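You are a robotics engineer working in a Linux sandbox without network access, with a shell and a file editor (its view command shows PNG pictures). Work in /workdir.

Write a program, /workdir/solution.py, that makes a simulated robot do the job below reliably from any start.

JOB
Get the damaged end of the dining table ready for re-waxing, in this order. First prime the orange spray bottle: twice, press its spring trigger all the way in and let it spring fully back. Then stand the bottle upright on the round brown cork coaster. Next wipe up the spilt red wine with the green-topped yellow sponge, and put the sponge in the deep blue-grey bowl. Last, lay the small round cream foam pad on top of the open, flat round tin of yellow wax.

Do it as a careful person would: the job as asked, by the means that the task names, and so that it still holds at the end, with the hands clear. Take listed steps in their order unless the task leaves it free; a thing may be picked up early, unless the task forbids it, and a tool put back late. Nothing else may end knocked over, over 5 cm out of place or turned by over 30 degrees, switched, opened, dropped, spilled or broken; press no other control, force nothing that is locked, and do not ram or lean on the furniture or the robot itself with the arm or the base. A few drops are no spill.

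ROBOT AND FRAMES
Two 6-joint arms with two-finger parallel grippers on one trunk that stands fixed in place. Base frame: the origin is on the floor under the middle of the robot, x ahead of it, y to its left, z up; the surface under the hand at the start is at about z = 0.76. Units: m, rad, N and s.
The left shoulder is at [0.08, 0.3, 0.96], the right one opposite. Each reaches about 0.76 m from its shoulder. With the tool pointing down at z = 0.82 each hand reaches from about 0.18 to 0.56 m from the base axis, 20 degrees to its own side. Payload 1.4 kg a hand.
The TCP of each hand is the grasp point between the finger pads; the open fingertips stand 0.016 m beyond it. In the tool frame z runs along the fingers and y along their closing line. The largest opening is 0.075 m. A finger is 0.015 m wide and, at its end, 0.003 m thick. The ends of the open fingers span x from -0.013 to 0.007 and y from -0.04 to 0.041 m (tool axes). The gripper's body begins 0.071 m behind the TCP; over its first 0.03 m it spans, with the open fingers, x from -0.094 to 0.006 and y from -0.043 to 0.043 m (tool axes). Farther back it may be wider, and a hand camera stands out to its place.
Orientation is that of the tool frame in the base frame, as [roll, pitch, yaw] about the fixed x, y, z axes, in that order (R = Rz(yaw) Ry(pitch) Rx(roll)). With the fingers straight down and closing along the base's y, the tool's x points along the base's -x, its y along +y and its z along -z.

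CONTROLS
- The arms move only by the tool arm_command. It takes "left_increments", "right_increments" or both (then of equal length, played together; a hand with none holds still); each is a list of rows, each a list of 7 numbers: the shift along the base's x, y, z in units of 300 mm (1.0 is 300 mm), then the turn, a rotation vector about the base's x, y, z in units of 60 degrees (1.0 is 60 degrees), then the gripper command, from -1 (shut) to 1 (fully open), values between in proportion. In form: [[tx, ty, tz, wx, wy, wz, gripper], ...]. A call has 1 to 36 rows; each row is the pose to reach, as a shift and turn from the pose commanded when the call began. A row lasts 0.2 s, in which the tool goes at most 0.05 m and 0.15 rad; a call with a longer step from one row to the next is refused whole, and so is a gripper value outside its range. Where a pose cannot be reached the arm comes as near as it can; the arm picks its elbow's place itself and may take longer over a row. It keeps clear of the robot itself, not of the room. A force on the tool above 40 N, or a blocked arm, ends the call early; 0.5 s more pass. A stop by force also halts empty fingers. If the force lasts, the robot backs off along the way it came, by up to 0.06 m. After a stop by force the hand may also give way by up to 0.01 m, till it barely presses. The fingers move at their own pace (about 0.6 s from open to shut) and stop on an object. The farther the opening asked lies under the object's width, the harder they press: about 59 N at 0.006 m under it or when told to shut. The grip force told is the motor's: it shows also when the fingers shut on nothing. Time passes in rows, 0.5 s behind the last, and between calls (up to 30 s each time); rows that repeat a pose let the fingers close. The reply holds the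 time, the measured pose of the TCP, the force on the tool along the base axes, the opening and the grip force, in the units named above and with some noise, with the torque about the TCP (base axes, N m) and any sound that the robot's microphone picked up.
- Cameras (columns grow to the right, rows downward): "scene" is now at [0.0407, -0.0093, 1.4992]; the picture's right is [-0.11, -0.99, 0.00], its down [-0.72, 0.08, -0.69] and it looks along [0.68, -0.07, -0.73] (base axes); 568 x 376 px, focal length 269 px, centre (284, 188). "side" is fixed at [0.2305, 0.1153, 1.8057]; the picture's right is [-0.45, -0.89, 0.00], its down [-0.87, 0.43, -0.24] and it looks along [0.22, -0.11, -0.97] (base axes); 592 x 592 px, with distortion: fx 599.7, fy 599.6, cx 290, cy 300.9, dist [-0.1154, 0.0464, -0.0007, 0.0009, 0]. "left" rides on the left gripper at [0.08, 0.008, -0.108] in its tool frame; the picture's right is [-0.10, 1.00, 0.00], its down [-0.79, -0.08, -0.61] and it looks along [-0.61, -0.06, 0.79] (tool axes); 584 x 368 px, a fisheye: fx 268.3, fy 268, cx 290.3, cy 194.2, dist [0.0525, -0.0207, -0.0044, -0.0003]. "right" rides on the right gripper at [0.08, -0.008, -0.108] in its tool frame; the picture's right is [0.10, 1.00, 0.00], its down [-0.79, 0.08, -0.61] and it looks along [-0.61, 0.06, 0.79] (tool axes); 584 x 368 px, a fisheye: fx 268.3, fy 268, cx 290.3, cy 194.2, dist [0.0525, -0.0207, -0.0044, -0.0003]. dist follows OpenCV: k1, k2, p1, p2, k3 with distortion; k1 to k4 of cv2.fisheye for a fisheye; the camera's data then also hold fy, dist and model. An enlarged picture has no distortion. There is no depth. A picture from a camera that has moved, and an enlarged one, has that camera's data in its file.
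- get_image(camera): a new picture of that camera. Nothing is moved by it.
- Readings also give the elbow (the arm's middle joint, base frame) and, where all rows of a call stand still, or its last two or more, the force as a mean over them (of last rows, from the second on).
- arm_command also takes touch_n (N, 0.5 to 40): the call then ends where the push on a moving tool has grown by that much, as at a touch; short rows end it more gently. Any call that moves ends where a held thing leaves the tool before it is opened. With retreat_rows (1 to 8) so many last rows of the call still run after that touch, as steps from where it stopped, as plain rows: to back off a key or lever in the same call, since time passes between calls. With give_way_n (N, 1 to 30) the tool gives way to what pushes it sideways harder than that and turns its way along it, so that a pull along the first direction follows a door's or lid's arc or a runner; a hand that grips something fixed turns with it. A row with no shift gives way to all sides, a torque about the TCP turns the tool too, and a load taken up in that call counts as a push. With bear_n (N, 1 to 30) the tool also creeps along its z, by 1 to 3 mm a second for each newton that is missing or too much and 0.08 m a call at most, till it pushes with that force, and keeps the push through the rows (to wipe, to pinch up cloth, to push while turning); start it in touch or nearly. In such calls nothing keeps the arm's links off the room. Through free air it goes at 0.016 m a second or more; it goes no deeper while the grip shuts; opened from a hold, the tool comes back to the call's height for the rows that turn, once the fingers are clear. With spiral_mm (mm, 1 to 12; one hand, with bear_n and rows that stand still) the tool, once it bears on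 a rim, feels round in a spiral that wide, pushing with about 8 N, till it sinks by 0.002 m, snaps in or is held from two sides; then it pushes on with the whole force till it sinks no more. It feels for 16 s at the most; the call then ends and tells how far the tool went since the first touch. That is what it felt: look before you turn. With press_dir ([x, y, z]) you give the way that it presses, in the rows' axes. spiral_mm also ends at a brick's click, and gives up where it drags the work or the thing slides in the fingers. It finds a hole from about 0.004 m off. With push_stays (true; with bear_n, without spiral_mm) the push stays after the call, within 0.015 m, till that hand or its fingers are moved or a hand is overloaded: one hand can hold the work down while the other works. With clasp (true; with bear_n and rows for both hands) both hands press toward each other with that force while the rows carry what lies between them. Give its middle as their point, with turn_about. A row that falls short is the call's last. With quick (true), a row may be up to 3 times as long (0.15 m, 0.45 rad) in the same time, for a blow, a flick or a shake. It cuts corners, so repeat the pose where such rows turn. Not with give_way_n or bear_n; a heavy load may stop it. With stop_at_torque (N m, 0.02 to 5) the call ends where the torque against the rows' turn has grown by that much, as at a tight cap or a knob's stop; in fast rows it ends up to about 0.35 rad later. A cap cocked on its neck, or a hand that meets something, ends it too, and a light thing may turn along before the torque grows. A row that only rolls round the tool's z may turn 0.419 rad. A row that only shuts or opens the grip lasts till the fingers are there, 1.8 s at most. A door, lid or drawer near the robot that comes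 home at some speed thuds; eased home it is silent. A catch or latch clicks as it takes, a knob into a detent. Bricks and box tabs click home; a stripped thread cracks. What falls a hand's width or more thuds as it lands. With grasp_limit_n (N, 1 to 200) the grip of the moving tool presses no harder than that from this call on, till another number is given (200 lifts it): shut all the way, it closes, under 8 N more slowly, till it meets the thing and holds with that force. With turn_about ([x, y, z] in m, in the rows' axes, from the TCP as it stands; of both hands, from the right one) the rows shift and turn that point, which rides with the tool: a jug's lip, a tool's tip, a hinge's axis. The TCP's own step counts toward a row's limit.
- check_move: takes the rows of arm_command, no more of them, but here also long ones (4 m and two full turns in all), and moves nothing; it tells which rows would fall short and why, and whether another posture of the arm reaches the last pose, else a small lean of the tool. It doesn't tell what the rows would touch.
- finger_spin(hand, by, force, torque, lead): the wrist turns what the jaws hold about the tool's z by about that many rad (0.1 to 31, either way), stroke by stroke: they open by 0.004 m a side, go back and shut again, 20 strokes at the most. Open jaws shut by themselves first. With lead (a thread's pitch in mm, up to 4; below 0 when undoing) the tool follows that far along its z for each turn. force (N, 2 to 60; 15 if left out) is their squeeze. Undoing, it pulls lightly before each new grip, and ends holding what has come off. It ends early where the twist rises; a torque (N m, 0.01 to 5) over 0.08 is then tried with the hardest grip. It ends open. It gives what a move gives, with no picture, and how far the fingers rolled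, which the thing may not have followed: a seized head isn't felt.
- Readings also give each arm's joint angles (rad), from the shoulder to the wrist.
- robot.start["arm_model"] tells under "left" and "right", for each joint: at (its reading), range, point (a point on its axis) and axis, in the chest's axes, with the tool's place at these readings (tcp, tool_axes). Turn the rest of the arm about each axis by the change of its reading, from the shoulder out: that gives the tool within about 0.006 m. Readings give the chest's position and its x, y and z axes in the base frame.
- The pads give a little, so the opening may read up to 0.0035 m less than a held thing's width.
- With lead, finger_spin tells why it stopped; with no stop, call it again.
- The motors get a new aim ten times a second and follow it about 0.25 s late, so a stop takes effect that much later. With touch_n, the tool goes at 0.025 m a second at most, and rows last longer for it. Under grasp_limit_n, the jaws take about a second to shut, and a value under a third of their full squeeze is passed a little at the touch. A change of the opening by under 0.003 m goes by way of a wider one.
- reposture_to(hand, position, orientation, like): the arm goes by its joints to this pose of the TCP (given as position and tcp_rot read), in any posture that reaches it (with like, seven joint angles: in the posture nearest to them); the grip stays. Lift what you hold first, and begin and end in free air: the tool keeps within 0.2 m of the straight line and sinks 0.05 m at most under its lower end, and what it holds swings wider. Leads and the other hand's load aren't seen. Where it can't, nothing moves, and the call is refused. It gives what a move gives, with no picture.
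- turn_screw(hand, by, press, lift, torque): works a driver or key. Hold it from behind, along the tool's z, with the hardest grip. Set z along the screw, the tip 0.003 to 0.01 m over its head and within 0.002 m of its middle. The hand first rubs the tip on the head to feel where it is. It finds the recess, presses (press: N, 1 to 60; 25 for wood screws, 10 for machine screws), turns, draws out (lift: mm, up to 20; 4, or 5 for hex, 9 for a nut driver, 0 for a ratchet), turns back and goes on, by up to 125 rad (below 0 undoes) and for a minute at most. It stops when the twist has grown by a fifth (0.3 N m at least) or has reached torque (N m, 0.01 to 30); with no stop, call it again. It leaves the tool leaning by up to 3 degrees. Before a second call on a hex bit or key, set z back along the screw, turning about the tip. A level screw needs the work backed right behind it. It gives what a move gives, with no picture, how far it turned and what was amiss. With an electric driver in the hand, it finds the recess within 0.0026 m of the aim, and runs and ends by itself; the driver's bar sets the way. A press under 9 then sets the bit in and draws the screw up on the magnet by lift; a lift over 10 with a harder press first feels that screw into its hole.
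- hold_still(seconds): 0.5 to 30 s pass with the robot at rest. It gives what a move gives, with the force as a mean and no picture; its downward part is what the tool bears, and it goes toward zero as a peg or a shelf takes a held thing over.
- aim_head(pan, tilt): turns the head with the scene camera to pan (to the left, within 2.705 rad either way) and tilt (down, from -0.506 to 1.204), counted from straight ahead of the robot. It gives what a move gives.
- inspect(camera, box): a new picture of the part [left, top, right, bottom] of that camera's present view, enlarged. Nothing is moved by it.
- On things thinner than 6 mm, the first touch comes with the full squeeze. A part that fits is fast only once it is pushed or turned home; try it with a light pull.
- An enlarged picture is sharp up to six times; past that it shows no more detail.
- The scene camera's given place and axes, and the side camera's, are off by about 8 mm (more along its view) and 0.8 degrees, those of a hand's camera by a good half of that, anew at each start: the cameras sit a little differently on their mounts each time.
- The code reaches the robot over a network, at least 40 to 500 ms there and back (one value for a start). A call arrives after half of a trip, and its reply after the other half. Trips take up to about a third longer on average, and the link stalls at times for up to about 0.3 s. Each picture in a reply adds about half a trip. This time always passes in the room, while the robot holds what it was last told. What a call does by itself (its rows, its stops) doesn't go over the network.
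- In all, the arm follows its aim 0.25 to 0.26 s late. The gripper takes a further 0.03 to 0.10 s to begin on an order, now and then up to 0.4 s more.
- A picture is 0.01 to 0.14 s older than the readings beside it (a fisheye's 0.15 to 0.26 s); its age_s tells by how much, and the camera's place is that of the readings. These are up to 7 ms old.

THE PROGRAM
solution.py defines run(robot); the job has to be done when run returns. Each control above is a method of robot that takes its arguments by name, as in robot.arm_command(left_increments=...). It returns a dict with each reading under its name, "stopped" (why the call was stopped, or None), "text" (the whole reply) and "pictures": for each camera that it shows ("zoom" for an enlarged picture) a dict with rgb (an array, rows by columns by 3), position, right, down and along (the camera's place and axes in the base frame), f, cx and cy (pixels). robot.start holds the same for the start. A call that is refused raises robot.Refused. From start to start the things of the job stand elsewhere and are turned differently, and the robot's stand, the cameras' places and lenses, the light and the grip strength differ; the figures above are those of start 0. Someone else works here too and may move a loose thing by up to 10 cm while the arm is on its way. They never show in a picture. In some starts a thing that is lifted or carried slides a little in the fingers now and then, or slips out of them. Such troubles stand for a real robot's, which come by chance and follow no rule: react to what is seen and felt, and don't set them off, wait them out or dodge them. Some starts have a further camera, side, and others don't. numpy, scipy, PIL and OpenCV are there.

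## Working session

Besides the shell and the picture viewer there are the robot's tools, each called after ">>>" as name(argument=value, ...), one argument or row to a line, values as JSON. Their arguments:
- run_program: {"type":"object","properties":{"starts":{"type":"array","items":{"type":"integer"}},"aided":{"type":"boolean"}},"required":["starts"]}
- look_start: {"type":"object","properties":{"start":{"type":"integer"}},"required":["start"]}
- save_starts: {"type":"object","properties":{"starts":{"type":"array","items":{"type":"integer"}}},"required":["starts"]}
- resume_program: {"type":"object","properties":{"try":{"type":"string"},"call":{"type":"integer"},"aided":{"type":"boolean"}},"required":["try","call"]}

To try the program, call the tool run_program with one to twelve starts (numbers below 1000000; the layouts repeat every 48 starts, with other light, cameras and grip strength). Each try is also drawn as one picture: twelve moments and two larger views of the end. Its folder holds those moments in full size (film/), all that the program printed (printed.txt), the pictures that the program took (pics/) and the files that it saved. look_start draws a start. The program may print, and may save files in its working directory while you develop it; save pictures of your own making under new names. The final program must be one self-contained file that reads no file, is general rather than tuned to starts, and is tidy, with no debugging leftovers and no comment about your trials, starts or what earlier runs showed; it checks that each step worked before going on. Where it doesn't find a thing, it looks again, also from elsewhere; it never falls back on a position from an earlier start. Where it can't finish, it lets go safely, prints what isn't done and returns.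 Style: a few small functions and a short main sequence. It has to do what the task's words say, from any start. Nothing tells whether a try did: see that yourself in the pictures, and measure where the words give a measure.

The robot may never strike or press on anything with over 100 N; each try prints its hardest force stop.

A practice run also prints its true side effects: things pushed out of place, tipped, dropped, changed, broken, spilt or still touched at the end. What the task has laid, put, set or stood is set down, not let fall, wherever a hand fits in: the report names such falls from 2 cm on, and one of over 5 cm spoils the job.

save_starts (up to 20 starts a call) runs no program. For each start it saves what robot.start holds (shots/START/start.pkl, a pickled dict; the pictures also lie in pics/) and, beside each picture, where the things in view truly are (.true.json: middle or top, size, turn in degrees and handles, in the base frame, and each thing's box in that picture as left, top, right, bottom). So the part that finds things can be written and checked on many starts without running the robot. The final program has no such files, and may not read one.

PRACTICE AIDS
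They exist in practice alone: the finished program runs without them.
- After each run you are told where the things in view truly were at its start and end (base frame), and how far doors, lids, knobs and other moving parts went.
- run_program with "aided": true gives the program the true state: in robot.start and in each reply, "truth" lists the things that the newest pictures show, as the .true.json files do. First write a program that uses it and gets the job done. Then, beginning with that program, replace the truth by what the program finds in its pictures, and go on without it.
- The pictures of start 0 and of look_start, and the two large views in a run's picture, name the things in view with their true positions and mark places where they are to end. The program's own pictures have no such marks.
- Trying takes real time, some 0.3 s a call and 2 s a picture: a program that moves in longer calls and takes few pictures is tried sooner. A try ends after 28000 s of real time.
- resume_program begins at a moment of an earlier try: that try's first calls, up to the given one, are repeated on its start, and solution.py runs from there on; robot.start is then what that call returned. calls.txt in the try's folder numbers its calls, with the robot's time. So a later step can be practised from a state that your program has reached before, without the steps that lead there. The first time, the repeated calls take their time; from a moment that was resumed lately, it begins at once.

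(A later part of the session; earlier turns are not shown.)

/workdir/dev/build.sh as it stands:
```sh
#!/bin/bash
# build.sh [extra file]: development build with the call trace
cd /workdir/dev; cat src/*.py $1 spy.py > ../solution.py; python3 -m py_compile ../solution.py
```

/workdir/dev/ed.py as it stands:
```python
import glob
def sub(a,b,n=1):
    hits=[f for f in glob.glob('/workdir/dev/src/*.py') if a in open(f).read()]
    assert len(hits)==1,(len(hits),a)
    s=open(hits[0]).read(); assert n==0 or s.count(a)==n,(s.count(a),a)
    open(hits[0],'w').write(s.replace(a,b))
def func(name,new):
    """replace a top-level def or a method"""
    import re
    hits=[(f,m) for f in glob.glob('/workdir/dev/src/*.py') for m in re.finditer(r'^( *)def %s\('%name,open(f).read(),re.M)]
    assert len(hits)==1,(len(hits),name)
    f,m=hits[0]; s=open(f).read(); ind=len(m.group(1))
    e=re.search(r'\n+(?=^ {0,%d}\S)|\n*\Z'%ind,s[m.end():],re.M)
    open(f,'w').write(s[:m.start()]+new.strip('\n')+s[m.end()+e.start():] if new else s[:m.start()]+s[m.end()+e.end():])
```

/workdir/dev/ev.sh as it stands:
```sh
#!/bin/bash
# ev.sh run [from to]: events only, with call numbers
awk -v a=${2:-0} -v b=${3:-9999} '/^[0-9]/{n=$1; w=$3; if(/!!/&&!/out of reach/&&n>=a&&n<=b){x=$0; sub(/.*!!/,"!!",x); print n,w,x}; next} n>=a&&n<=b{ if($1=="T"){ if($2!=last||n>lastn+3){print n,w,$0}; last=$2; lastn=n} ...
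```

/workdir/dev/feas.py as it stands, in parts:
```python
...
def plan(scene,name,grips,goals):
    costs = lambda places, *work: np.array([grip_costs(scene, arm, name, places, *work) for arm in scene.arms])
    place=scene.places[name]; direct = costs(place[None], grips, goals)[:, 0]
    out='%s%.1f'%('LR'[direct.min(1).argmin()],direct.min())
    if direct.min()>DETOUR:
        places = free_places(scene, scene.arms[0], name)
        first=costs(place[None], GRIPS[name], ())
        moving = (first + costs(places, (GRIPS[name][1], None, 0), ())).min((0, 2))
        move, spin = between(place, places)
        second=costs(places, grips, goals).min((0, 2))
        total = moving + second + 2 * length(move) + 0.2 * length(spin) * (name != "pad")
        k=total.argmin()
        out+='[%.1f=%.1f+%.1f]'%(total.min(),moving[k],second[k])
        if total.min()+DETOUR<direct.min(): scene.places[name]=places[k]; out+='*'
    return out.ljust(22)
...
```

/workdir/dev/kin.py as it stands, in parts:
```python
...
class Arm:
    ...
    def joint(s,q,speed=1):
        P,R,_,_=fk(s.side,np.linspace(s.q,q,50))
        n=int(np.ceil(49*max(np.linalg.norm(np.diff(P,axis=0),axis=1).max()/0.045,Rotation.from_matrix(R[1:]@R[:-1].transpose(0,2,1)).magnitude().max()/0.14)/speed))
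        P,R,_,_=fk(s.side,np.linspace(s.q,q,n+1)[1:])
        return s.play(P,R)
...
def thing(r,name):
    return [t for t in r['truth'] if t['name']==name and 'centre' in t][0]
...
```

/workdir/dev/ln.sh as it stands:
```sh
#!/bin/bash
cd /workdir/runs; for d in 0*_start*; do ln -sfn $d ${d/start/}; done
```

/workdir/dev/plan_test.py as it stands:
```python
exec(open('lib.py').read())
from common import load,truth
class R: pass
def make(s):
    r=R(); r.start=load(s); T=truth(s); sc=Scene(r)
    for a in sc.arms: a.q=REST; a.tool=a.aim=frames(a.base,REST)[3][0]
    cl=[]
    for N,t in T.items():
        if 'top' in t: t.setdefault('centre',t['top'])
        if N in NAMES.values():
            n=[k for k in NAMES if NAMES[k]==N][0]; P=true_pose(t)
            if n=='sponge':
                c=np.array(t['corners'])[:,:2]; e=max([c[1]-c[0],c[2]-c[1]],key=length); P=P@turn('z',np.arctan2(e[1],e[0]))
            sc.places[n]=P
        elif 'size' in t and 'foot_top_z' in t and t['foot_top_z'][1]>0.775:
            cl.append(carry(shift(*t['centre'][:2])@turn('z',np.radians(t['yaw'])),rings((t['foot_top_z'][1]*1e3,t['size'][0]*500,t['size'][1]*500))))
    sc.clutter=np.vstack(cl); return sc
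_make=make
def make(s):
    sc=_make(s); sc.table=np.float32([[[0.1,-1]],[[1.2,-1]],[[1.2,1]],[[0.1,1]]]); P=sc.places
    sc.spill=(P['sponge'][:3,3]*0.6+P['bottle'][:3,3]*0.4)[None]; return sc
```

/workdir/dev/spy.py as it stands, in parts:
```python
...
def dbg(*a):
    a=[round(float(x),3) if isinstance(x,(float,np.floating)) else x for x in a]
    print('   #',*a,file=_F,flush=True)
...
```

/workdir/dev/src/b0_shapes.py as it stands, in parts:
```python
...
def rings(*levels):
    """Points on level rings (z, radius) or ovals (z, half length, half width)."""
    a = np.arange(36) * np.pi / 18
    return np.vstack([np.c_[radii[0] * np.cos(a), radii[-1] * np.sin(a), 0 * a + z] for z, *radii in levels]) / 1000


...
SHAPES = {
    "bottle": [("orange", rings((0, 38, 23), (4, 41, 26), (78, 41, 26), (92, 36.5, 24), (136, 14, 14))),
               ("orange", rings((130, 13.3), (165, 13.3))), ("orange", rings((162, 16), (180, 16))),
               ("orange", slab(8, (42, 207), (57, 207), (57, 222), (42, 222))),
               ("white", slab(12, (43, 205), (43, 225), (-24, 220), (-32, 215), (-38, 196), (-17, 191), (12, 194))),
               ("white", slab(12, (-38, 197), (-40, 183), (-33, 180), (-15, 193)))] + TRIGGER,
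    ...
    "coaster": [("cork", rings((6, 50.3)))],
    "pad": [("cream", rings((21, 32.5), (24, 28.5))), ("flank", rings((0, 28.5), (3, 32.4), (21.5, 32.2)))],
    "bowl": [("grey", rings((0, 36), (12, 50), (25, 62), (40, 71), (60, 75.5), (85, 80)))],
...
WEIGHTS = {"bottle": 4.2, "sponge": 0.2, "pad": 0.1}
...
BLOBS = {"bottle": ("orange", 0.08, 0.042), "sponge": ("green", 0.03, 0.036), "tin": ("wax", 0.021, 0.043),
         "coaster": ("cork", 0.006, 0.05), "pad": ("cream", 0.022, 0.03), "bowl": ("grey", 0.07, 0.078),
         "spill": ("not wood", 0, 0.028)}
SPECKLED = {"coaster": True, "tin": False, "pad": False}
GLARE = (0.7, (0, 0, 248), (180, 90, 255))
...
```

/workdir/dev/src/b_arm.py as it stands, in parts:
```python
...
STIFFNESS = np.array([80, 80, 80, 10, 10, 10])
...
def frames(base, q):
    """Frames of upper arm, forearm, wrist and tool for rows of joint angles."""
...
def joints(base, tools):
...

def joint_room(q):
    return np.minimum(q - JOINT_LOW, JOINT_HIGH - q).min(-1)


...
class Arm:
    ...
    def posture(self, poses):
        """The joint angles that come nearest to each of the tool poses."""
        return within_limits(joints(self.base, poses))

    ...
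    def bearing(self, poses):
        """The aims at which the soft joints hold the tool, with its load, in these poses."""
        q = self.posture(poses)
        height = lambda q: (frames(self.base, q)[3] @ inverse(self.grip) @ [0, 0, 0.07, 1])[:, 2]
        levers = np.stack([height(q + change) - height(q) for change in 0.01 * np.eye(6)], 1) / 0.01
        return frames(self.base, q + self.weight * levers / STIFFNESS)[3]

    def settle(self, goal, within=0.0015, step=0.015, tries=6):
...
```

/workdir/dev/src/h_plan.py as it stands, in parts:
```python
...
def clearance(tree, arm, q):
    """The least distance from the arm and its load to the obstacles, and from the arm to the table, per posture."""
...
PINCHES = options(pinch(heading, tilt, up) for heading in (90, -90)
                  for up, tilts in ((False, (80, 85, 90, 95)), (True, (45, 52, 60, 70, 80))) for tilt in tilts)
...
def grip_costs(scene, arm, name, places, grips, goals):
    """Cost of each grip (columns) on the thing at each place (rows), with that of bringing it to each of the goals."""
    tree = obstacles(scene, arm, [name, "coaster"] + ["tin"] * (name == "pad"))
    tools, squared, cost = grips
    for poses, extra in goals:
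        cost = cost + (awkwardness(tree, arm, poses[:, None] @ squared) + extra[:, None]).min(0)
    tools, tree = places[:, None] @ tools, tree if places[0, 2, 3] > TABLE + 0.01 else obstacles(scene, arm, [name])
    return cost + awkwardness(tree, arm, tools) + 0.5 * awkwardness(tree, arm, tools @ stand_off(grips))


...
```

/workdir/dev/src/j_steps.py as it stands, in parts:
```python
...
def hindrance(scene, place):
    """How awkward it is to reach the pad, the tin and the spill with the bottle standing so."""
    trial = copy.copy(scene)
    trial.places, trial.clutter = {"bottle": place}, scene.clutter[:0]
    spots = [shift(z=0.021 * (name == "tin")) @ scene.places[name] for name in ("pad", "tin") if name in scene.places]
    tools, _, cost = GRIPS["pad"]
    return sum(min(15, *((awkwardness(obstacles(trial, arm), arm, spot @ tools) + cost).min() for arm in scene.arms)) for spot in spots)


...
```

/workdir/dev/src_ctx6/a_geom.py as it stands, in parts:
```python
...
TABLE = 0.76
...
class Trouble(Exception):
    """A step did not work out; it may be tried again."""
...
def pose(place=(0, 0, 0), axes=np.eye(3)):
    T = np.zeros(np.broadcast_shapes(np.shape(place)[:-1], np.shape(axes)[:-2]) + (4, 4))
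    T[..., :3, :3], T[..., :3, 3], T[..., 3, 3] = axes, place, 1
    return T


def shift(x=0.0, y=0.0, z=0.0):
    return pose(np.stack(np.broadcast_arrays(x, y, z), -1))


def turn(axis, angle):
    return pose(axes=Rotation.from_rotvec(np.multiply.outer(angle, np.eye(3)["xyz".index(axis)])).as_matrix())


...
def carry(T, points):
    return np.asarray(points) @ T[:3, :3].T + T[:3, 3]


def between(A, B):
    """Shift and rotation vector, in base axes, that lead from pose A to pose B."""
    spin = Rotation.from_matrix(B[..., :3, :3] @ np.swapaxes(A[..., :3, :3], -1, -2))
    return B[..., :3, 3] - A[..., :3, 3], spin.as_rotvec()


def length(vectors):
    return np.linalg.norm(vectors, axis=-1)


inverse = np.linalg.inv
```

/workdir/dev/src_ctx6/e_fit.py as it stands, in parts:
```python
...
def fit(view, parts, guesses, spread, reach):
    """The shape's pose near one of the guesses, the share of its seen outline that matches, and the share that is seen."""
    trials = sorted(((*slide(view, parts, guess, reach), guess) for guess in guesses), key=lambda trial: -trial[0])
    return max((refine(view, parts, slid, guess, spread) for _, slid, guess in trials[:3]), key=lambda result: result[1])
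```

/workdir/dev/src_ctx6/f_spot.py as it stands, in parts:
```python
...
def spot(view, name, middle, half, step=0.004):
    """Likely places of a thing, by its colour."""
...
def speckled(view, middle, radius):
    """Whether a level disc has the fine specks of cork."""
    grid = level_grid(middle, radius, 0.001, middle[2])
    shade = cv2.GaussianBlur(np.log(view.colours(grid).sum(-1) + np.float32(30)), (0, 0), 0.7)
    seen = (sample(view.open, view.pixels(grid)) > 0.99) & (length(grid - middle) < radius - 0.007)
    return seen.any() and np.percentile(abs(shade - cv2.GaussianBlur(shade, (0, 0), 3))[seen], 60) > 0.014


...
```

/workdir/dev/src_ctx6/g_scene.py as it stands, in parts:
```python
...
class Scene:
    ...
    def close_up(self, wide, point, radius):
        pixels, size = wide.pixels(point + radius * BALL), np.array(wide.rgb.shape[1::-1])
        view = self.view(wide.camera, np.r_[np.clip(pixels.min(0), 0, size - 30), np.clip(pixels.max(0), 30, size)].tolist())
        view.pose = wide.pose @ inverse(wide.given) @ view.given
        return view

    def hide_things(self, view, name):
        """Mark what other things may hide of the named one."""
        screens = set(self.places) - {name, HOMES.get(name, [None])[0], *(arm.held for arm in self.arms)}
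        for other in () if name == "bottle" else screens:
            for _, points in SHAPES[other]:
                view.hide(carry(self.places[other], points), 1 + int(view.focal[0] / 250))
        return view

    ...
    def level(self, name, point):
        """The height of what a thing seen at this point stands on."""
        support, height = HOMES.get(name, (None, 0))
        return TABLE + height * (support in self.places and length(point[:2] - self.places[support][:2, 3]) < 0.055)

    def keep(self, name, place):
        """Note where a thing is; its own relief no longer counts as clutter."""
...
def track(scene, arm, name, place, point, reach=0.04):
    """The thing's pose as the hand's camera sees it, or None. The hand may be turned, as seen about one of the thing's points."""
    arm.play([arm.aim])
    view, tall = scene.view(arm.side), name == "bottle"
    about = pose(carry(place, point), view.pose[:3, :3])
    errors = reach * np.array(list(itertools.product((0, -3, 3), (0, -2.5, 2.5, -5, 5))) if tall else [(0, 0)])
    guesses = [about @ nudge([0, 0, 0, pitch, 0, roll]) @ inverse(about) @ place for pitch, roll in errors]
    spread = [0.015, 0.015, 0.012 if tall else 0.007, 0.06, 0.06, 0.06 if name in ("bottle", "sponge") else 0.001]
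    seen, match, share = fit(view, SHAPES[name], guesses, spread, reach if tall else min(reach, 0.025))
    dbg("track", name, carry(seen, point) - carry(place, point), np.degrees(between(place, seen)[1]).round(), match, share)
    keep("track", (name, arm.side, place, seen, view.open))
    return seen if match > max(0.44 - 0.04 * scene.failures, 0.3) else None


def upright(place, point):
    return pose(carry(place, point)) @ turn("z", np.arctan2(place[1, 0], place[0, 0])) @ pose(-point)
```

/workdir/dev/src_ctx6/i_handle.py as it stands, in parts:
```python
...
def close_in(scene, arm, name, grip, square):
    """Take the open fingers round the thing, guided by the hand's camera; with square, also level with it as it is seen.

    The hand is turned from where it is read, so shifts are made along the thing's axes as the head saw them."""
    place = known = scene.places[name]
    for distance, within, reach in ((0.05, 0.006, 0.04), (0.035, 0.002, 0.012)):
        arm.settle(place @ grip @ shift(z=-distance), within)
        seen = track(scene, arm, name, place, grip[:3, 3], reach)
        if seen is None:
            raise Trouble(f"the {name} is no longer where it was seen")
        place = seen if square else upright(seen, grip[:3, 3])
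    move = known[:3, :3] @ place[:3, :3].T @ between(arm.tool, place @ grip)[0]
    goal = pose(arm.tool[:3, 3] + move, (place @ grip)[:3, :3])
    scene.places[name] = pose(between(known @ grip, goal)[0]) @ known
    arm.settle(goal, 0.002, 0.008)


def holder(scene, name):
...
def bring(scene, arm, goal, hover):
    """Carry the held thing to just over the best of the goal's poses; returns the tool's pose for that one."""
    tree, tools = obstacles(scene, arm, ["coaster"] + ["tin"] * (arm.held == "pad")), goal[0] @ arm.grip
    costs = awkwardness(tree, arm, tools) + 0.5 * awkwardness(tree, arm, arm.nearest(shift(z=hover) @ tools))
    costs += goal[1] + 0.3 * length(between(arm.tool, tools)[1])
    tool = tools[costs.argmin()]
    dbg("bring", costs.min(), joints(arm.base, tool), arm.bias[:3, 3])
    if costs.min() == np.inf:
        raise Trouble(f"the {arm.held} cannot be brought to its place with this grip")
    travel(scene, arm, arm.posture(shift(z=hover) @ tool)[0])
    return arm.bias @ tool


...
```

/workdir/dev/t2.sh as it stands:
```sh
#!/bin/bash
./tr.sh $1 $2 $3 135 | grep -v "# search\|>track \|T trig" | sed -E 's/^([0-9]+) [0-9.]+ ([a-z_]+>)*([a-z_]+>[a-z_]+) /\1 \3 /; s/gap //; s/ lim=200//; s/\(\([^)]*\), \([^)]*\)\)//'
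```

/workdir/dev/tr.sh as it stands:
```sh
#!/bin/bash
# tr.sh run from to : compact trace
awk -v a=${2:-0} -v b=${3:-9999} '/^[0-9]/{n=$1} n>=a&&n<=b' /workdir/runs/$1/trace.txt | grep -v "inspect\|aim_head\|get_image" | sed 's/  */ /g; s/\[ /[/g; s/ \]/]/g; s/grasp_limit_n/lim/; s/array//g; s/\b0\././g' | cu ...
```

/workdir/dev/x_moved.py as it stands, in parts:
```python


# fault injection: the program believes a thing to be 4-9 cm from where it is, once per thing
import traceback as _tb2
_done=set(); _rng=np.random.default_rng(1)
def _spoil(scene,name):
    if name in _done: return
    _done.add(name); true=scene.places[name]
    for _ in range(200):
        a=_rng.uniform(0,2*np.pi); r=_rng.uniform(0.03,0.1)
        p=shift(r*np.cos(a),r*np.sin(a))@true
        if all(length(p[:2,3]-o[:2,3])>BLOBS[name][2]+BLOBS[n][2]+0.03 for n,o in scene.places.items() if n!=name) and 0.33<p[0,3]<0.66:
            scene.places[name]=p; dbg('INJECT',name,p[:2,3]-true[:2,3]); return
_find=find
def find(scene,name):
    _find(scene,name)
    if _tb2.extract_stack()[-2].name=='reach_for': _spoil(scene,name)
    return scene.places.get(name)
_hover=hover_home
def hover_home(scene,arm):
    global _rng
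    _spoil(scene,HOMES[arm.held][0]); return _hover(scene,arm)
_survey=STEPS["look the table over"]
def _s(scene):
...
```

View /workdir/dev/m.png

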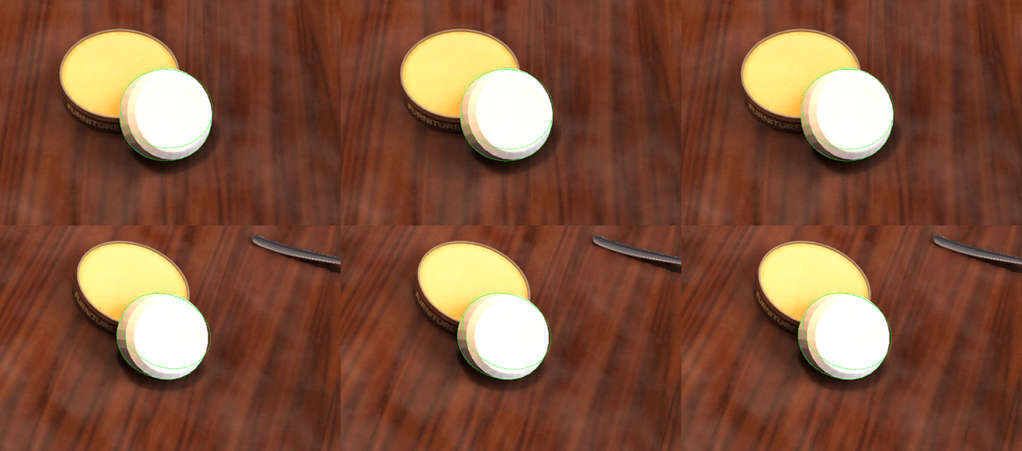

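```bash
cd /workdir/dev && cat > /tmp/e.py <<'E'
import sys; sys.path.insert(0,'/workdir/dev')
from ed import *
sub('[("cream", rings((21, 32.5), (24, 28.5))), ("flank", rings((0, 28.5), (3, 32.4), (21.5, 32.2)))]','[("cream", rings((21, 32.7), (24, 28.7))), ("flank", rings((0, 28.7), (3, 32.6), (21.5, 32.4)))]')
sub("self.places[support][:2, 3]) < 0.055)","self.places[support][:2, 3]) < 0.066)")
func('search','''
def examine(scene, wide, name, point):
    """Enlarge a likely place of a wide picture. Returns the thing's pose there and how sure it is that this is the thing."""
    _, height, radius = BLOBS[name]
    view = scene.hide_things(scene.close_up(wide, point, 0.16 if name == "bottle" else radius + 0.06), name)
    level, headings = scene.level(name, point), HEADINGS.get(name, 1)
    rise, slant = (0.012, 0.1) if name != "bottle" and level > TABLE else (0.002, 0.005 if wide.camera == "scene" else 0.05)
    guesses = shift(*point[:2], level) @ turn("z", np.arange(headings) * np.pi / 12)
    place, match, share = fit(view, SHAPES[name], guesses, [0.03, 0.03, rise, slant, slant, 0.4 if headings > 1 else 0.001], 0.04)
    dbg("search", name, point, place[:3, 3], match, share, speckled(view, carry(place, [0, 0, height]), radius))
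    away = length((place - scene.places[name])[:2, 3]) if name in scene.places else np.inf
    if away > 0.012:
        match *= min(1, share / (0.35 if away < 0.15 or name == "coaster" else 0.65))
        if name in SPECKLED and speckled(view, carry(place, [0, 0, height]), radius) != SPECKLED[name]:
            match *= 0.55
    return upright(place, np.zeros(3)), match + 0.08 * (headings > 1)


def search(scene, wide, name, middle, half, least=0.52):
    """Look for the thing where it was last and at the likely places of a wide picture; tells whether it was found."""
    last = [carry(scene.places[name], [0, 0, BLOBS[name][1]])] if name in scene.places else []
    found, best = None, least
    for point in filter(scene.on_table, last + spot(scene.hide_things(wide, name), name, middle, half)):
        place, match = examine(scene, wide, name, point)
        if match > best:
            found, best = place, match
        if best > 0.72:
            break
    if found is not None:
        scene.keep(name, found)
    return found is not None
''')
sub('match + 0.08 * (headings > 1)','match + 0.1 * (headings > 1)')
sub('SPECKLED = {','HEADINGS = {"bottle": 24, "sponge": 12}\nSPECKLED = {')
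# sag
sub('''        q = self.posture(poses)
        height = lambda q: (frames(self.base, q)[3] @ inverse(self.grip) @ [0, 0, 0.07, 1])[:, 2]
        levers = np.stack([height(q + change) - height(q) for change in 0.01 * np.eye(6)], 1) / 0.01
        return frames(self.base, q + self.weight * levers / STIFFNESS)[3]
''','''        q = self.posture(poses)
        return frames(self.base, q + self.weight * levers(q, carry(inverse(self.grip), [0, 0, 0.07])) / STIFFNESS)[3]
''')
sub('''def joint_room(q):''','''def levers(q, point=(0, 0, 0)):
    """The lever of a weight at a point of the tool about each joint."""
    height = lambda q: frames(np.zeros(3), q)[3][:, 2] @ [*point, 1]
    return np.stack([height(q + change) for change in 0.01 * np.eye(6)], 1) / 0.01 - height(q)[:, None] / 0.01


def joint_room(q):''')
func('awkwardness','''
def awkwardness(tree, arm, tools, weight=0):
    """A cost for each tool pose, which grows near obstacles and joint limits, and where a weight makes the arm sag far."""
    q = joints(arm.base, tools)
    room, cost = joint_room(q), np.full(len(q), np.inf)
    if (room > 0).any():
        apart = clearance(tree, arm, q[room > 0])
        sag = weight * levers(q[room > 0]) ** 2 @ (1 / STIFFNESS) if weight > 1 else 0
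        cost[room > 0] = np.where(apart > -0.02, 5 * np.maximum(1 - apart / 0.04, 0) ** 3, np.inf) + (np.maximum(sag - 0.04, 0) / 0.01) ** 3
    return (cost + np.maximum(1 - room / 0.25, 0) ** 2).reshape(np.shape(tools)[:-2])
''')
sub('''    tools, squared, cost = grips
    for poses, extra in goals:
        cost = cost + (awkwardness(tree, arm, poses[:, None] @ squared) + extra[:, None]).min(0)
''','''    tools, squared, cost = grips
    weight = WEIGHTS[name] * (grips is not PINCHES)
    for poses, extra in goals:
        cost = cost + (awkwardness(tree, arm, poses[:, None] @ squared, weight) + extra[:, None]).min(0)
''')
sub("return cost + awkwardness(tree, arm, tools) + 0.5","return cost + awkwardness(tree, arm, tools, weight) + 0.5")
sub("costs = awkwardness(tree, arm, tools) + 0.5 *","costs = awkwardness(tree, arm, tools, arm.weight) + 0.5 *")
sub('''    scene.places[name] = pose(between(known @ grip, goal)[0]) @ known
''','''    scene.places[name] = pose(between(known @ grip, goal)[0]) @ known
    if length(between(known @ grip, goal)[0]) > 0.03 + 0.01 * (scene.failures + (name == "bottle")):
        raise Trouble(f"the {name} has been moved")
''')
E
sed -i 's/first=costs(place\[None\], GRIPS\[name\], ())/first=costs(place[None], (GRIPS[name][0],None,GRIPS[name][2]\/3), ())/' feas.py
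(python3 feas.py $(seq 0 2 47) > /tmp/f0a.txt & python3 feas.py $(seq 1 2 47) > /tmp/f0b.txt; wait); python3 /tmp/e.py; (python3 feas.py $(seq 0 2 47) > /tmp/f1a.txt & python3 feas.py $(seq 1 2 47) > /tmp/f1b.txt; wait); for k in 0 1; do cat /tmp/f${k}a.txt /tmp/f${k}b.txt | sort -n | awk '{print $1,$2,$3}' > /tmp/f$k.txt; done; paste /tmp/f0.txt /tmp/f1.txt | awk '$2!=$5||$3!=$6'
```

```text
3 Linf[0.3=0.1+0.0]* L0.0	3 Linf[0.8=0.6+0.0]* L0.0
5 R0.3 L0.2	5 R0.3 L0.3
25 Linf[0.4=0.2+0.0]* L0.0	25 Linf[0.5=0.2+0.0]* L0.0
34 L0.4 L0.3	34 L0.4 L1.4
```

```bash
cd /workdir/dev && cat > /tmp/e.py <<'E'
import sys; sys.path.insert(0,'/workdir/dev')
from ed import *
sub('max(0.44 - 0.04 * scene.failures, 0.3)','max((0.44 if tall else 0.51) - 0.04 * scene.failures, 0.3)')
E
python3 /tmp/e.py; ./build.sh x_moved.py
```

```text
(no output)
```

>>> run_program(
  starts=[250,253,254,255,256,257],
  aided=true,
)

```text
start 250: the program ran to its end; ended at 562 s after 353 calls; force stops 0; side effects: none; picture: runs/030_start250/film.png
truly, at the start (base frame, m): small spray bottle trigger middle [0.341, -0.001, 0.94], turned to -0.0 degrees (shut 0.0, open 20.0); small spray bottle middle [0.33, 0.028, 0.872], turned 110.0 degrees; coaster top [0.417, 0.17, 0.766], turned -83.0 degrees; sponge middle [0.528, -0.219, 0.776]; slop bowl middle [0.675, -0.327, 0.803], turned -39.0 degrees; round foam wax pad middle [0.636, -0.027, 0.772]; furniture wax tin middle [0.697, 0.131, 0.771], turned -60.0 degrees; coaster middle [0.417, 0.17, 0.763], turned -83.0 degrees; water jug middle [0.601, 0.332, 0.865], turned 65.0 degrees; pepper mill middle [0.788, -0.159, 0.85], turned -135.0 degrees; folded napkin middle [0.747, 0.513, 0.762], its own corners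 [[0.747, 0.655, 0.761], [0.742, 0.651, 0.762], [0.749, 0.646, 0.763], [0.752, 0.647, 0.764]], 26% lying open; soup bowl middle [0.827, 0.332, 0.783], turned -95.0 degrees; wax tin lid middle [0.813, -0.417, 0.764], turned -135.0 degrees
truly, at the end (base frame, m): small spray bottle trigger middle [0.43, 0.134, 0.946], turned to -0.0 degrees (shut 0.0, open 20.0); small spray bottle middle [0.414, 0.16, 0.878], turned 121.0 degrees; coaster top [0.417, 0.17, 0.766], turned -83.0 degrees; sponge middle [0.669, -0.328, 0.796]; slop bowl middle [0.669, -0.327, 0.803], turned -45.0 degrees; round foam wax pad middle [0.694, 0.131, 0.792]; furniture wax tin middle [0.697, 0.131, 0.771], turned -60.0 degrees
truly, parts that move: small spray bottle trigger turns from 0 (shut) to 20 (open) degrees: -0 at the start, -0 to 20 on the way, -0 at the end
Trying to prime the bottle: the bottle is no longer where it was seen
Trying to wipe up the wine: the sponge has been moved
The job is done.

start 253: the program ran to its end; ended at 554 s after 363 calls; force stops 0; side effects: none; picture: runs/030_start253/film.png
truly, at the start (base frame, m): small spray bottle trigger middle [0.403, 0.245, 0.94], turned to -0.0 degrees (shut 0.0, open 20.0); small spray bottle middle [0.415, 0.273, 0.872], turned 67.0 degrees; coaster top [0.564, 0.339, 0.766], turned 132.0 degrees; sponge middle [0.458, -0.032, 0.776]; slop bowl middle [0.469, -0.172, 0.803], turned 180.0 degrees; round foam wax pad middle [0.637, -0.073, 0.772]; furniture wax tin middle [0.656, 0.114, 0.771], turned 39.0 degrees; wax tin lid middle [0.43, -0.37, 0.764], turned 180.0 degrees; coaster middle [0.564, 0.339, 0.763], turned 132.0 degrees; pepper mill middle [0.595, -0.17, 0.85], turned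 -180.0 degrees; butter dish lid middle [0.615, -0.35, 0.796], turned -90.0 degrees; butter dish middle [0.615, -0.35, 0.768], turned -90.0 degrees; salt shaker middle [0.655, -0.19, 0.804], turned -180.0 degrees; water jug middle [0.81, 0.31, 0.865], turned 20.0 degrees; remote off button middle [0.75, -0.308, 0.77], slid to -0.0 (shut 0.0, open 0.002); candle remote middle [0.75, -0.33, 0.764], turned -180.0 degrees
truly, at the end (base frame, m): small spray bottle trigger middle [0.526, 0.342, 0.946], turned to -0.0 degrees (shut 0.0, open 20.0); small spray bottle middle [0.556, 0.341, 0.878], turned -1.0 degrees; sponge middle [0.471, -0.171, 0.797]; slop bowl middle [0.469, -0.172, 0.803], turned 180.0 degrees; round foam wax pad middle [0.664, 0.108, 0.792]; furniture wax tin middle [0.656, 0.114, 0.771], turned 39.0 degrees
truly, parts that move: small spray bottle trigger turns from 0 (shut) to 20 (open) degrees: -0 at the start, -0 to 20 on the way, -0 at the end; remote off button slides from 0 (shut) to 2 (open) mm: -0 at the start, -0 to -0 on the way, -0 at the end
Trying to wipe up the wine: the sponge has been moved
Trying to lay the pad on the tin: the pad has been moved
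The job is done.

start 254: the program ran to its end; ended at 990 s after 571 calls; force stops 0; side effects: spray tipped; sponge was laid on the spill, not wiped over it; picture: runs/030_start254/film.png
truly, at the start (base frame, m): small spray bottle trigger middle [0.517, 0.143, 0.94], turned to -0.0 degrees (shut 0.0, open 20.0); small spray bottle middle [0.518, 0.174, 0.872], turned 89.0 degrees; coaster top [0.684, 0.27, 0.766], turned 7.0 degrees; sponge middle [0.477, -0.115, 0.776]; slop bowl middle [0.476, -0.269, 0.803], turned 94.0 degrees; round foam wax pad middle [0.672, -0.132, 0.772]; furniture wax tin middle [0.667, 0.024, 0.771], turned -87.0 degrees; wax tin lid middle [0.48, -0.42, 0.764], turned 180.0 degrees; pepper mill middle [0.645, -0.22, 0.85], turned -180.0 degrees; butter dish lid middle [0.665, -0.4, 0.796], turned -90.0 degrees; butter dish middle [0.665, -0.4, 0.768], turned -90.0 degrees; coaster middle [0.684, 0.27, 0.763], turned 7.0 degrees; salt shaker middle [0.705, -0.24, 0.804], turned -180.0 degrees; remote off button middle [0.8, -0.358, 0.77], slid to -0.0 (shut 0.0, open 0.002); remote dim button middle [0.8, -0.381, 0.77], slid to -0.0 (shut 0.0, open 0.002); candle remote middle [0.8, -0.38, 0.764], turned -180.0 degrees
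truly, at the end (base frame, m): small spray bottle trigger middle [0.72, 0.043, 0.796], turned to -0.0 degrees (shut 0.0, open 20.0); small spray bottle middle [0.679, 0.105, 0.793], turned -171.0 degrees; coaster top [0.685, 0.27, 0.766], turned 7.0 degrees; sponge middle [0.477, -0.115, 0.776]; slop bowl middle [0.476, -0.269, 0.803], turned 94.0 degrees; round foam wax pad middle [0.672, -0.132, 0.772]; furniture wax tin middle [0.668, 0.025, 0.771], turned -87.0 degrees
truly, parts that move: small spray bottle trigger turns from 0 (shut) to 20 (open) degrees: -0 at the start, -0 to 20 on the way, -0 at the end; remote off button slides from 0 (shut) to 2 (open) mm: -0 at the start, -0 to -0 on the way, -0 at the end; remote dim button slides from 0 (shut) to 2 (open) mm: -0 at the start, -0 to -0 on the way, -0 at the end
Trying to prime the bottle: the bottle has been moved
Trying to stand the bottle on the coaster: the bottle did not come to rest in the middle of the coaster
Trying to stand the bottle on the coaster: the bottle was not found
Trying to stand the bottle on the coaster: the bottle was not found
Trying to stand the bottle on the coaster: the bottle was not found
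Trying to stand the bottle on the coaster: the bottle was not found
Trying to stand the bottle on the coaster: the bottle was not found
Not done: stand the bottle on the coaster; find the spill; wipe up the wine; put the sponge in the bowl; lay the pad on the tin; leave the bottle standing on the coaster

start 255: the program ran to its end; ended at 554 s after 317 calls; force stops 0; side effects: none; picture: runs/030_start255/film.png
truly, at the start (base frame, m): small spray bottle trigger middle [0.396, 0.113, 0.94], turned to -0.0 degrees (shut 0.0, open 20.0); small spray bottle middle [0.366, 0.121, 0.872], turned 165.0 degrees; coaster top [0.543, 0.145, 0.766], turned -9.0 degrees; sponge middle [0.43, -0.13, 0.776]; slop bowl middle [0.34, -0.284, 0.803], turned 152.0 degrees; round foam wax pad middle [0.54, -0.147, 0.772]; furniture wax tin middle [0.586, -0.033, 0.771], turned 99.0 degrees; pepper mill middle [0.545, -0.27, 0.85], turned -180.0 degrees; wax tin lid middle [0.38, -0.47, 0.764], turned 180.0 degrees; salt shaker middle [0.605, -0.29, 0.804], turned -180.0 degrees; butter dish lid middle [0.565, -0.45, 0.796], turned -90.0 degrees; coaster middle [0.543, 0.145, 0.763], turned -9.0 degrees; butter dish middle [0.565, -0.45, 0.768], turned -90.0 degrees; soup spoon middle [0.69, -0.19, 0.769], turned -88.0 degrees; remote off button middle [0.7, -0.408, 0.77], slid to -0.0 (shut 0.0, open 0.002); remote dim button middle [0.7, -0.431, 0.77], slid to -0.0 (shut 0.0, open 0.002)
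truly, at the end (base frame, m): small spray bottle middle [0.547, 0.144, 0.878], turned -178.0 degrees; coaster top [0.543, 0.145, 0.766], turned -9.0 degrees; sponge middle [0.341, -0.283, 0.796]; slop bowl middle [0.34, -0.284, 0.803], turned 152.0 degrees; round foam wax pad middle [0.587, -0.031, 0.792]; furniture wax tin middle [0.586, -0.033, 0.771], turned 99.0 degrees
truly, parts that move: small spray bottle trigger turns from 0 (shut) to 20 (open) degrees: -0 at the start, -0 to 20 on the way, -0 at the end; remote off button slides from 0 (shut) to 2 (open) mm: -0 at the start, -0 to -0 on the way, -0 at the end; remote dim button slides from 0 (shut) to 2 (open) mm: -0 at the start, -0 to -0 on the way, -0 at the end; remote on button slides from 0 (shut) to 2 (open) mm: -0 at the start, -0 to -0 on the way, -0 at the end
Trying to prime the bottle: the bottle has been moved
Trying to wipe up the wine: the sponge has been moved
Trying to lay the pad on the tin: the pad is no longer where it was seen
The job is done.

start 256: the program ran to its end; ended at 407 s after 267 calls; force stops 1, the hardest at 42 N; side effects: spray tipped; sponge was laid on the spill, not wiped over it; picture: runs/030_start256/film.png
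truly, at the start (base frame, m): small spray bottle trigger middle [0.425, 0.182, 0.94], turned to -0.0 degrees (shut 0.0, open 20.0); small spray bottle middle [0.396, 0.192, 0.872], turned 160.0 degrees; coaster top [0.53, 0.248, 0.766], turned -87.0 degrees; sponge middle [0.478, 0.014, 0.776]; slop bowl middle [0.365, -0.212, 0.803], turned -173.0 degrees; round foam wax pad middle [0.542, -0.095, 0.772]; furniture wax tin middle [0.611, 0.075, 0.771], turned 154.0 degrees; wax tin lid middle [0.38, -0.42, 0.764], turned 180.0 degrees; pepper mill middle [0.545, -0.22, 0.85], turned -180.0 degrees; coaster middle [0.53, 0.248, 0.763], turned -87.0 degrees; butter dish lid middle [0.565, -0.4, 0.796], turned -90.0 degrees; butter dish middle [0.565, -0.4, 0.768], turned -90.0 degrees; salt shaker middle [0.605, -0.24, 0.804], turned -180.0 degrees; remote off button middle [0.7, -0.358, 0.77], slid to -0.0 (shut 0.0, open 0.002); remote dim button middle [0.7, -0.381, 0.77], slid to -0.0 (shut 0.0, open 0.002); candle remote middle [0.7, -0.38, 0.764], turned -180.0 degrees
truly, at the end (base frame, m): small spray bottle trigger middle [0.381, -0.06, 0.776], turned to -0.0 degrees (shut 0.0, open 20.0); small spray bottle middle [0.379, 0.014, 0.782], turned 158.0 degrees; coaster top [0.53, 0.248, 0.766], turned -87.0 degrees; sponge middle [0.478, 0.014, 0.776]; slop bowl middle [0.365, -0.212, 0.803], turned -173.0 degrees; round foam wax pad middle [0.542, -0.095, 0.772]; furniture wax tin middle [0.611, 0.075, 0.771], turned 154.0 degrees
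truly, parts that move: small spray bottle trigger turns from 0 (shut) to 20 (open) degrees: -0 at the start, -0 to -0 on the way, -0 at the end; remote off button slides from 0 (shut) to 2 (open) mm: -0 at the start, -0 to -0 on the way, -0 at the end; remote dim button slides from 0 (shut) to 2 (open) mm: -0 at the start, -0 to -0 on the way, -0 at the end; remote on button slides from 0 (shut) to 2 (open) mm: -0 at the start, -0 to -0 on the way, -0 at the end
Trying to prime the bottle: stopped in row 5 (left hand): the force on the tool passed its limit at 42 N (the readings are from after the stop); the commanded pose is now the measured one
Trying to prime the bottle: the bottle was not found
Trying to prime the bottle: the bottle was not found
Trying to prime the bottle: the bottle was not found
Trying to prime the bottle: the bottle was not found
Trying to prime the bottle: the bottle was not found
Not done: prime the bottle; stand the bottle on the coaster; find the spill; wipe up the wine; put the sponge in the bowl; lay the pad on the tin; leave the bottle standing on the coaster

start 257: the program ran to its end; ended at 707 s after 410 calls; force stops 0; side effects: sponge was laid on the spill, not wiped over it; picture: runs/030_start257/film.png
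truly, at the start (base frame, m): small spray bottle trigger middle [0.554, 0.216, 0.94], turned to -0.0 degrees (shut 0.0, open 20.0); small spray bottle middle [0.527, 0.231, 0.872], turned 152.0 degrees; coaster top [0.668, 0.236, 0.766], turned -67.0 degrees; sponge middle [0.524, -0.067, 0.776]; slop bowl middle [0.515, -0.228, 0.803], turned 180.0 degrees; round foam wax pad middle [0.664, -0.056, 0.772]; furniture wax tin middle [0.701, 0.078, 0.771], turned 82.0 degrees; wax tin lid middle [0.48, -0.42, 0.764], turned 180.0 degrees; pepper mill middle [0.645, -0.22, 0.85], turned -180.0 degrees; butter dish lid middle [0.665, -0.4, 0.796], turned -90.0 degrees; butter dish middle [0.665, -0.4, 0.768], turned -90.0 degrees; salt shaker middle [0.705, -0.24, 0.804], turned -180.0 degrees; coaster middle [0.668, 0.236, 0.763], turned -67.0 degrees; candle remote middle [0.8, -0.38, 0.764], turned -180.0 degrees; soup spoon middle [0.79, -0.14, 0.769], turned -88.0 degrees
truly, at the end (base frame, m): small spray bottle trigger middle [0.707, 0.19, 0.946], turned to -0.0 degrees (shut 0.0, open 20.0); small spray bottle middle [0.692, 0.217, 0.878], turned 119.0 degrees; coaster top [0.669, 0.235, 0.766], turned -66.0 degrees; sponge middle [0.524, -0.067, 0.776]; slop bowl middle [0.515, -0.228, 0.803], turned 180.0 degrees; round foam wax pad middle [0.664, -0.056, 0.772]; furniture wax tin middle [0.701, 0.078, 0.771], turned 82.0 degrees
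truly, parts that move: small spray bottle trigger turns from 0 (shut) to 20 (open) degrees: -0 at the start, -0 to 20 on the way, -0 at the end
Trying to prime the bottle: stopped in row 3 (left hand): the arm was blocked (hand on something outside); the commanded pose is now the measured one
Trying to stand the bottle on the coaster: the bottle did not come to rest in the middle of the coaster
Trying to stand the bottle on the coaster: the bottle did not come to rest in the middle of the coaster
Trying to stand the bottle on the coaster: the bottle did not come to rest in the middle of the coaster
Trying to stand the bottle on the coaster: the bottle is not held well
Trying to stand the bottle on the coaster: the bottle did not come to rest in the middle of the coaster
Trying to stand the bottle on the coaster: the bottle did not come to rest in the middle of the coaster
Not done: stand the bottle on the coaster; find the spill; wipe up the wine; put the sponge in the bowl; lay the pad on the tin; leave the bottle standing on the coaster
```

```bash
cd /workdir/dev && ./ln.sh; ./ev.sh 030_254 95 170 | head -40; echo; ./ev.sh 030_257 0 420 | grep "grip\|bring\|at home\|TROUBLE\|INJ\|direct\|moved coa" | head -50
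```

```text
95 # track bottle [-.003 -.005 -.006] [-1. -1. -2.] .8 .274
95 # straddle [.005 -.002 -.006]
96 straddle>settle>line T bot [.517, .163, .872] 83.0 0
102 # track bottle [-.004 .002 -.] [-1. -1. -2.] .8 .31
102 # straddle [-.002 -.004 -.001]
111 # at home bottle .193
114 # direct [2.466 inf]
114 # grip bottle left 33 [[-.067 .69 1.051 1.242 .862 1.363]]
119 # moved bottle [-. -. -.]
122 # track bottle [-.001 -.003 -.003] [2. 2. 1.] .766 .663
130 # track bottle [.001 -.001 -.002] [. 2. -1.] .754 .674
133 put_home>pick_up>jaws T bot [.514, .163, .873] 95.0 1
136 # INJECT coaster [-.059 -.023]
136 # bring 1.347 [[.035 .726 1.031 .702 .595 .603]] [. -.004 -.005]
145 # moved coaster [. . .]
146 set_down>settle>line T bot [.625, .246, .881] 135.0 1
151 achieve>put_home>set_down T coa [.684, .27, .767] 7.0
152 set_down>withdraw>jaws T bot [.612, .236, .875] 139.0 8
152 set_down>withdraw>jaws T coa [.684, .27, .766] 7.0
153 set_down>withdraw>line T bot [.612, .229, .874] 139.0 10
153 set_down>withdraw>line T coa [.684, .27, .763] 7.0 0
154 set_down>withdraw>travel T bot [.612, .227, .874] 139.0 10

39 # INJECT bottle [.008 .064]
39 # direct [.072 .585]
39 # grip bottle left 6 [[-.366 .699 1.622 .548 -1.026 1.817]]
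48 # TROUBLE stopped in row 3 (left hand): the arm was blocked (hand on something outside); the commanded pose is now the measured
55 # direct [. .]
55 # grip bottle left 6 [[-.506 .76 1.504 .742 -1.043 1.658]]
107 # at home bottle .142
110 # direct [1.479 inf]
110 # grip bottle left 32 [[-.043 .246 1.79 .307 .401 .364]]
129 # INJECT coaster [-.021 .067]
129 # bring 1.547 [[.102 .754 .999 .62 .465 .435]] [.005 -.004 -.013]
135 # moved coaster [.022 -.066 -.001]
135 # bring .674 [[.36 .612 1.065 .818 .634 .664]] [.005 -.004 -.013]
140 # bring 2.578 [[-.028 .851 .837 .644 .373 .334]] [.005 -.004 -.013]
141 hover_home>bring>travel T bot [.666, .251, .916] 149.0 5
145 # moved coaster [-. -. .]
167 # at home bottle .024
167 # TROUBLE the bottle did not come to rest in the middle of the coaster
173 # at home bottle .025
176 # direct [1.582 inf]
176 # grip bottle left 37 [[-.02 .814 1.02 .319 .429 .268]]
199 # bring 2.35 [[.042 .824 .974 .478 .691 .498]] [.01 -.005 -.013]
204 # moved coaster [-. -. .]
223 # at home bottle .029
223 # TROUBLE the bottle did not come to rest in the middle of the coaster
229 # at home bottle .03
232 # direct [1.679 inf]
232 # grip bottle left 42 [[.064 .899 .974 .219 .814 .396]]
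254 # bring 1.903 [[.107 .943 .845 .515 1.034 .658]] [.01 -.006 -.01]
261 # moved coaster [. -. .]
283 # at home bottle .023
283 # TROUBLE the bottle did not come to rest in the middle of the coaster
289 # at home bottle .024
292 # direct [1.833 inf]
292 # grip bottle left 47 [[.123 1.034 .84 .168 1.178 .44]]
307 # TROUBLE the bottle is not held well
317 # at home bottle .019
320 # direct [1.891 inf]
320 # grip bottle left 47 [[.117 1.024 .849 .205 1.205 .479]]
342 # bring 1.411 [[.131 .87 1.157 -.024 1.143 .397]] [.009 -.004 -.007]
343 hover_home>bring>travel T bot [.666, .219, .9] 119.0 4
346 # moved coaster [. -. .]
361 # at home bottle .023
361 # TROUBLE the bottle did not come to rest in the middle of the coaster
367 # at home bottle .023
370 # direct [1.828 inf]
370 # grip bottle left 47 [[.109 1.014 .879 .144 1.174 .435]]
391 # bring 1.619 [[.131 .871 1.154 -.023 1.143 .397]] [.009 -.005 -.008]
395 # moved coaster [. -. -.]
410 # at home bottle .021
```

```bash
cd /workdir/dev && ./ev.sh 030_256 30 70 | head -14
```

```text
37 # spill [.375 .062 .76] 3609 .744
40 # INJECT bottle [.011 -.099]
40 # direct [.369 .718]
40 # grip bottle left 14 [[-.15 .705 1.521 1.111 .894 -1.247]]
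42 prime_bottle>reach_for>travel T bot [.391, .179, .874] 161.0 7
48 # moved bottle [. . .]
49 close_in>settle>line T bot [.387, .164, .874] 161.0 15
51 close_in>settle>line !! stopped in row 5 (left hand): the force on the tool passed its limit at 42 N (the readings are from aft
51 # TROUBLE stopped in row 5 (left hand): the force on the tool passed its limit at 42 N (the readings are from after the stop); 
```

```bash
cd /workdir/dev && ./t2.sh 030_257 183 217 | cut -c1-110; cd ../runs; cat 02[0-9]_start*/trace.txt | grep "# moved" | awk '{k=$3; n[k]++; if($0 ~ /\[0\. 0\. 0\.\]/) z[k]++} END{for(k in n) print k,n[k],z[k]}'
```

```text
 # track bottle [.004 -.003 -.015] [-3. -4. -1.] .652 .582
185 settle>line L n3 d[15.7 -9.6 -19.] p[.667 .243 .975] F[-7.4 .2 -.7] .0749/.1 
186 settle>line L n1 d[1.6 -1.7 .5] p[.67 .241 .977] F[-7.7 -.1 -1.6] .0749/.0 
 # track bottle [.006 -.002 .002] [1. 4. 1.] .809 .576
189 settle>line L n8 d[31.2 -17. -16.5] p[.702 .225 .961] F[-6.4 .3 -.1] .0749/.0 
190 pick_up>jaws L n2 d[. . .] p[.703 .223 .961] F[-2.5 .9 .2] .0238/57.1
 T bot [.699, .223, .878] 151.0 1
191 pick_up>jaws L n2 d[. . .] p[.703 .223 .961] F[-1.6 .3 .1] .0238/57.0
193 pick_up>line L n12 d[9. -3.6 73.7] p[.7 .222 .964] F[-4.4 1.6 -8.4] .0238/56.6 
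 T bot [.697, .222, .879] 150.0 1
194 settle>line L n6 d[-6.8 1.1 30.4] p[.694 .223 .992] F[1.6 -.1 -7.1] .0238/57.6 
 T bot [.69, .222, .906] 150.0 1
195 settle>line L n1 d[-1.1 .5 1.9] p[.694 .223 .994] F[2.8 .8 -6.6] .0238/57.0 
 T bot [.689, .222, .908] 150.0 1
196 settle>line L n1 d[-.2 .2 .3] p[.694 .223 .994] F[2. .1 -6.8] .0238/56.8 
197 settle>line L n1 d[-.2 .2 .2] p[.693 .224 .997] F[4. -.3 -6.] .0238/56.4 
 T bot [.689, .222, .911] 150.0 1
198 settle>line L n1 d[.7 -.2 -1.2] p[.693 .223 .996] F[-.8 -.1 -7.3] .0238/57.4 
199 settle>line L n1 d[.6 -. -1.] p[.693 .223 .996] F[-2.4 -.6 -7.2] .0238/56.7 
 # bring 2.35 [[.042 .824 .974 .478 .691 .498]] [.01 -.005 -.013]
 # travel 0 .763 -.002 .042
200 bring>travel L n18 d[-27.2 8.7 -15.3] p[.667 .232 .986] F[-1.4 -.6 -7.9] .0238/57.1 
 T bot [.666, .23, .897] 135.0 3
 T bot [.667, .23, .897] 135.0 3
 # moved coaster [-. -. .]
205 settle>line L n1 d[1.5 -1.4 3.2] p[.668 .233 1.008] F[-13.7 -.3 -9.3] .0238/57.6 
 T bot [.667, .237, .92] 135.0 4
206 settle>line L n1 d[1.6 -2.1 -14.2] p[.669 .231 .997] F[-9. -.9 -6.1] .0238/57.2 
 T bot [.666, .236, .909] 136.0 3
207 settle>line L n1 d[2.6 -.2 -4.8] p[.669 .231 .992] F[-4.1 . -5.2] .0238/57.0 
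 T bot [.667, .235, .904] 136.0 3
208 settle>line L n1 d[.7 -. -1.4] p[.67 .23 .991] F[-5.6 .2 -5.7] .0238/57.2 
 T bot [.666, .235, .902] 136.0 3
209 settle>line L n1 d[.1 .2 -.3] p[.67 .23 .991] F[-4.5 -.3 -3.9] .0238/57.1 
 T bot [.667, .235, .902] 136.0 3
210 settle>line L n1 d[.1 .2 -.2] p[.67 .23 .991] F[-4.1 .3 -4.8] .0238/56.6 
211 settle>line L n3 d[7.9 .5 -18.4] p[.678 .23 .972] F[-11.5 -.1 -6.] .0238/57.1 
 T bot [.674, .235, .884] 136.0 3
 T bot [.674, .235, .883] 136.0 3
213 put_home>set_down L n18 d[-15.2 2.6 -61.5] p[.682 .227 .966] F[-2.3 -1. .8] .0238/57.3 
 T bot [.689, .225, .881] 134.0 7
214 withdraw>jaws L n2 d[. . .] p[.679 .229 .962] F[-1. -.6 2.1] .0749/.0
 T bot [.704, .225, .878] 134.0 0
215 withdraw>line L n6 d[1.4 -1.8 46.8] p[.678 .226 .98] F[-.3 -.4 -1.6] .0749/.1 
 # travel 16 3.845 -.007 .022
216 withdraw>travel L n36 d[-356.7 67. 397.] p[.322 .294 1.393] F[.3 -1.9 3.1] .0749/.1 
217 withdraw>travel L n4 d[-11.5 4.1 -1.1] p[.31 .299 1.393] F[1. .6 1.1] .0749/.0 
coaster 51 1
tin 42 12
pad 52 33
sponge 52 3
bowl 46 4
bottle 117 10
```

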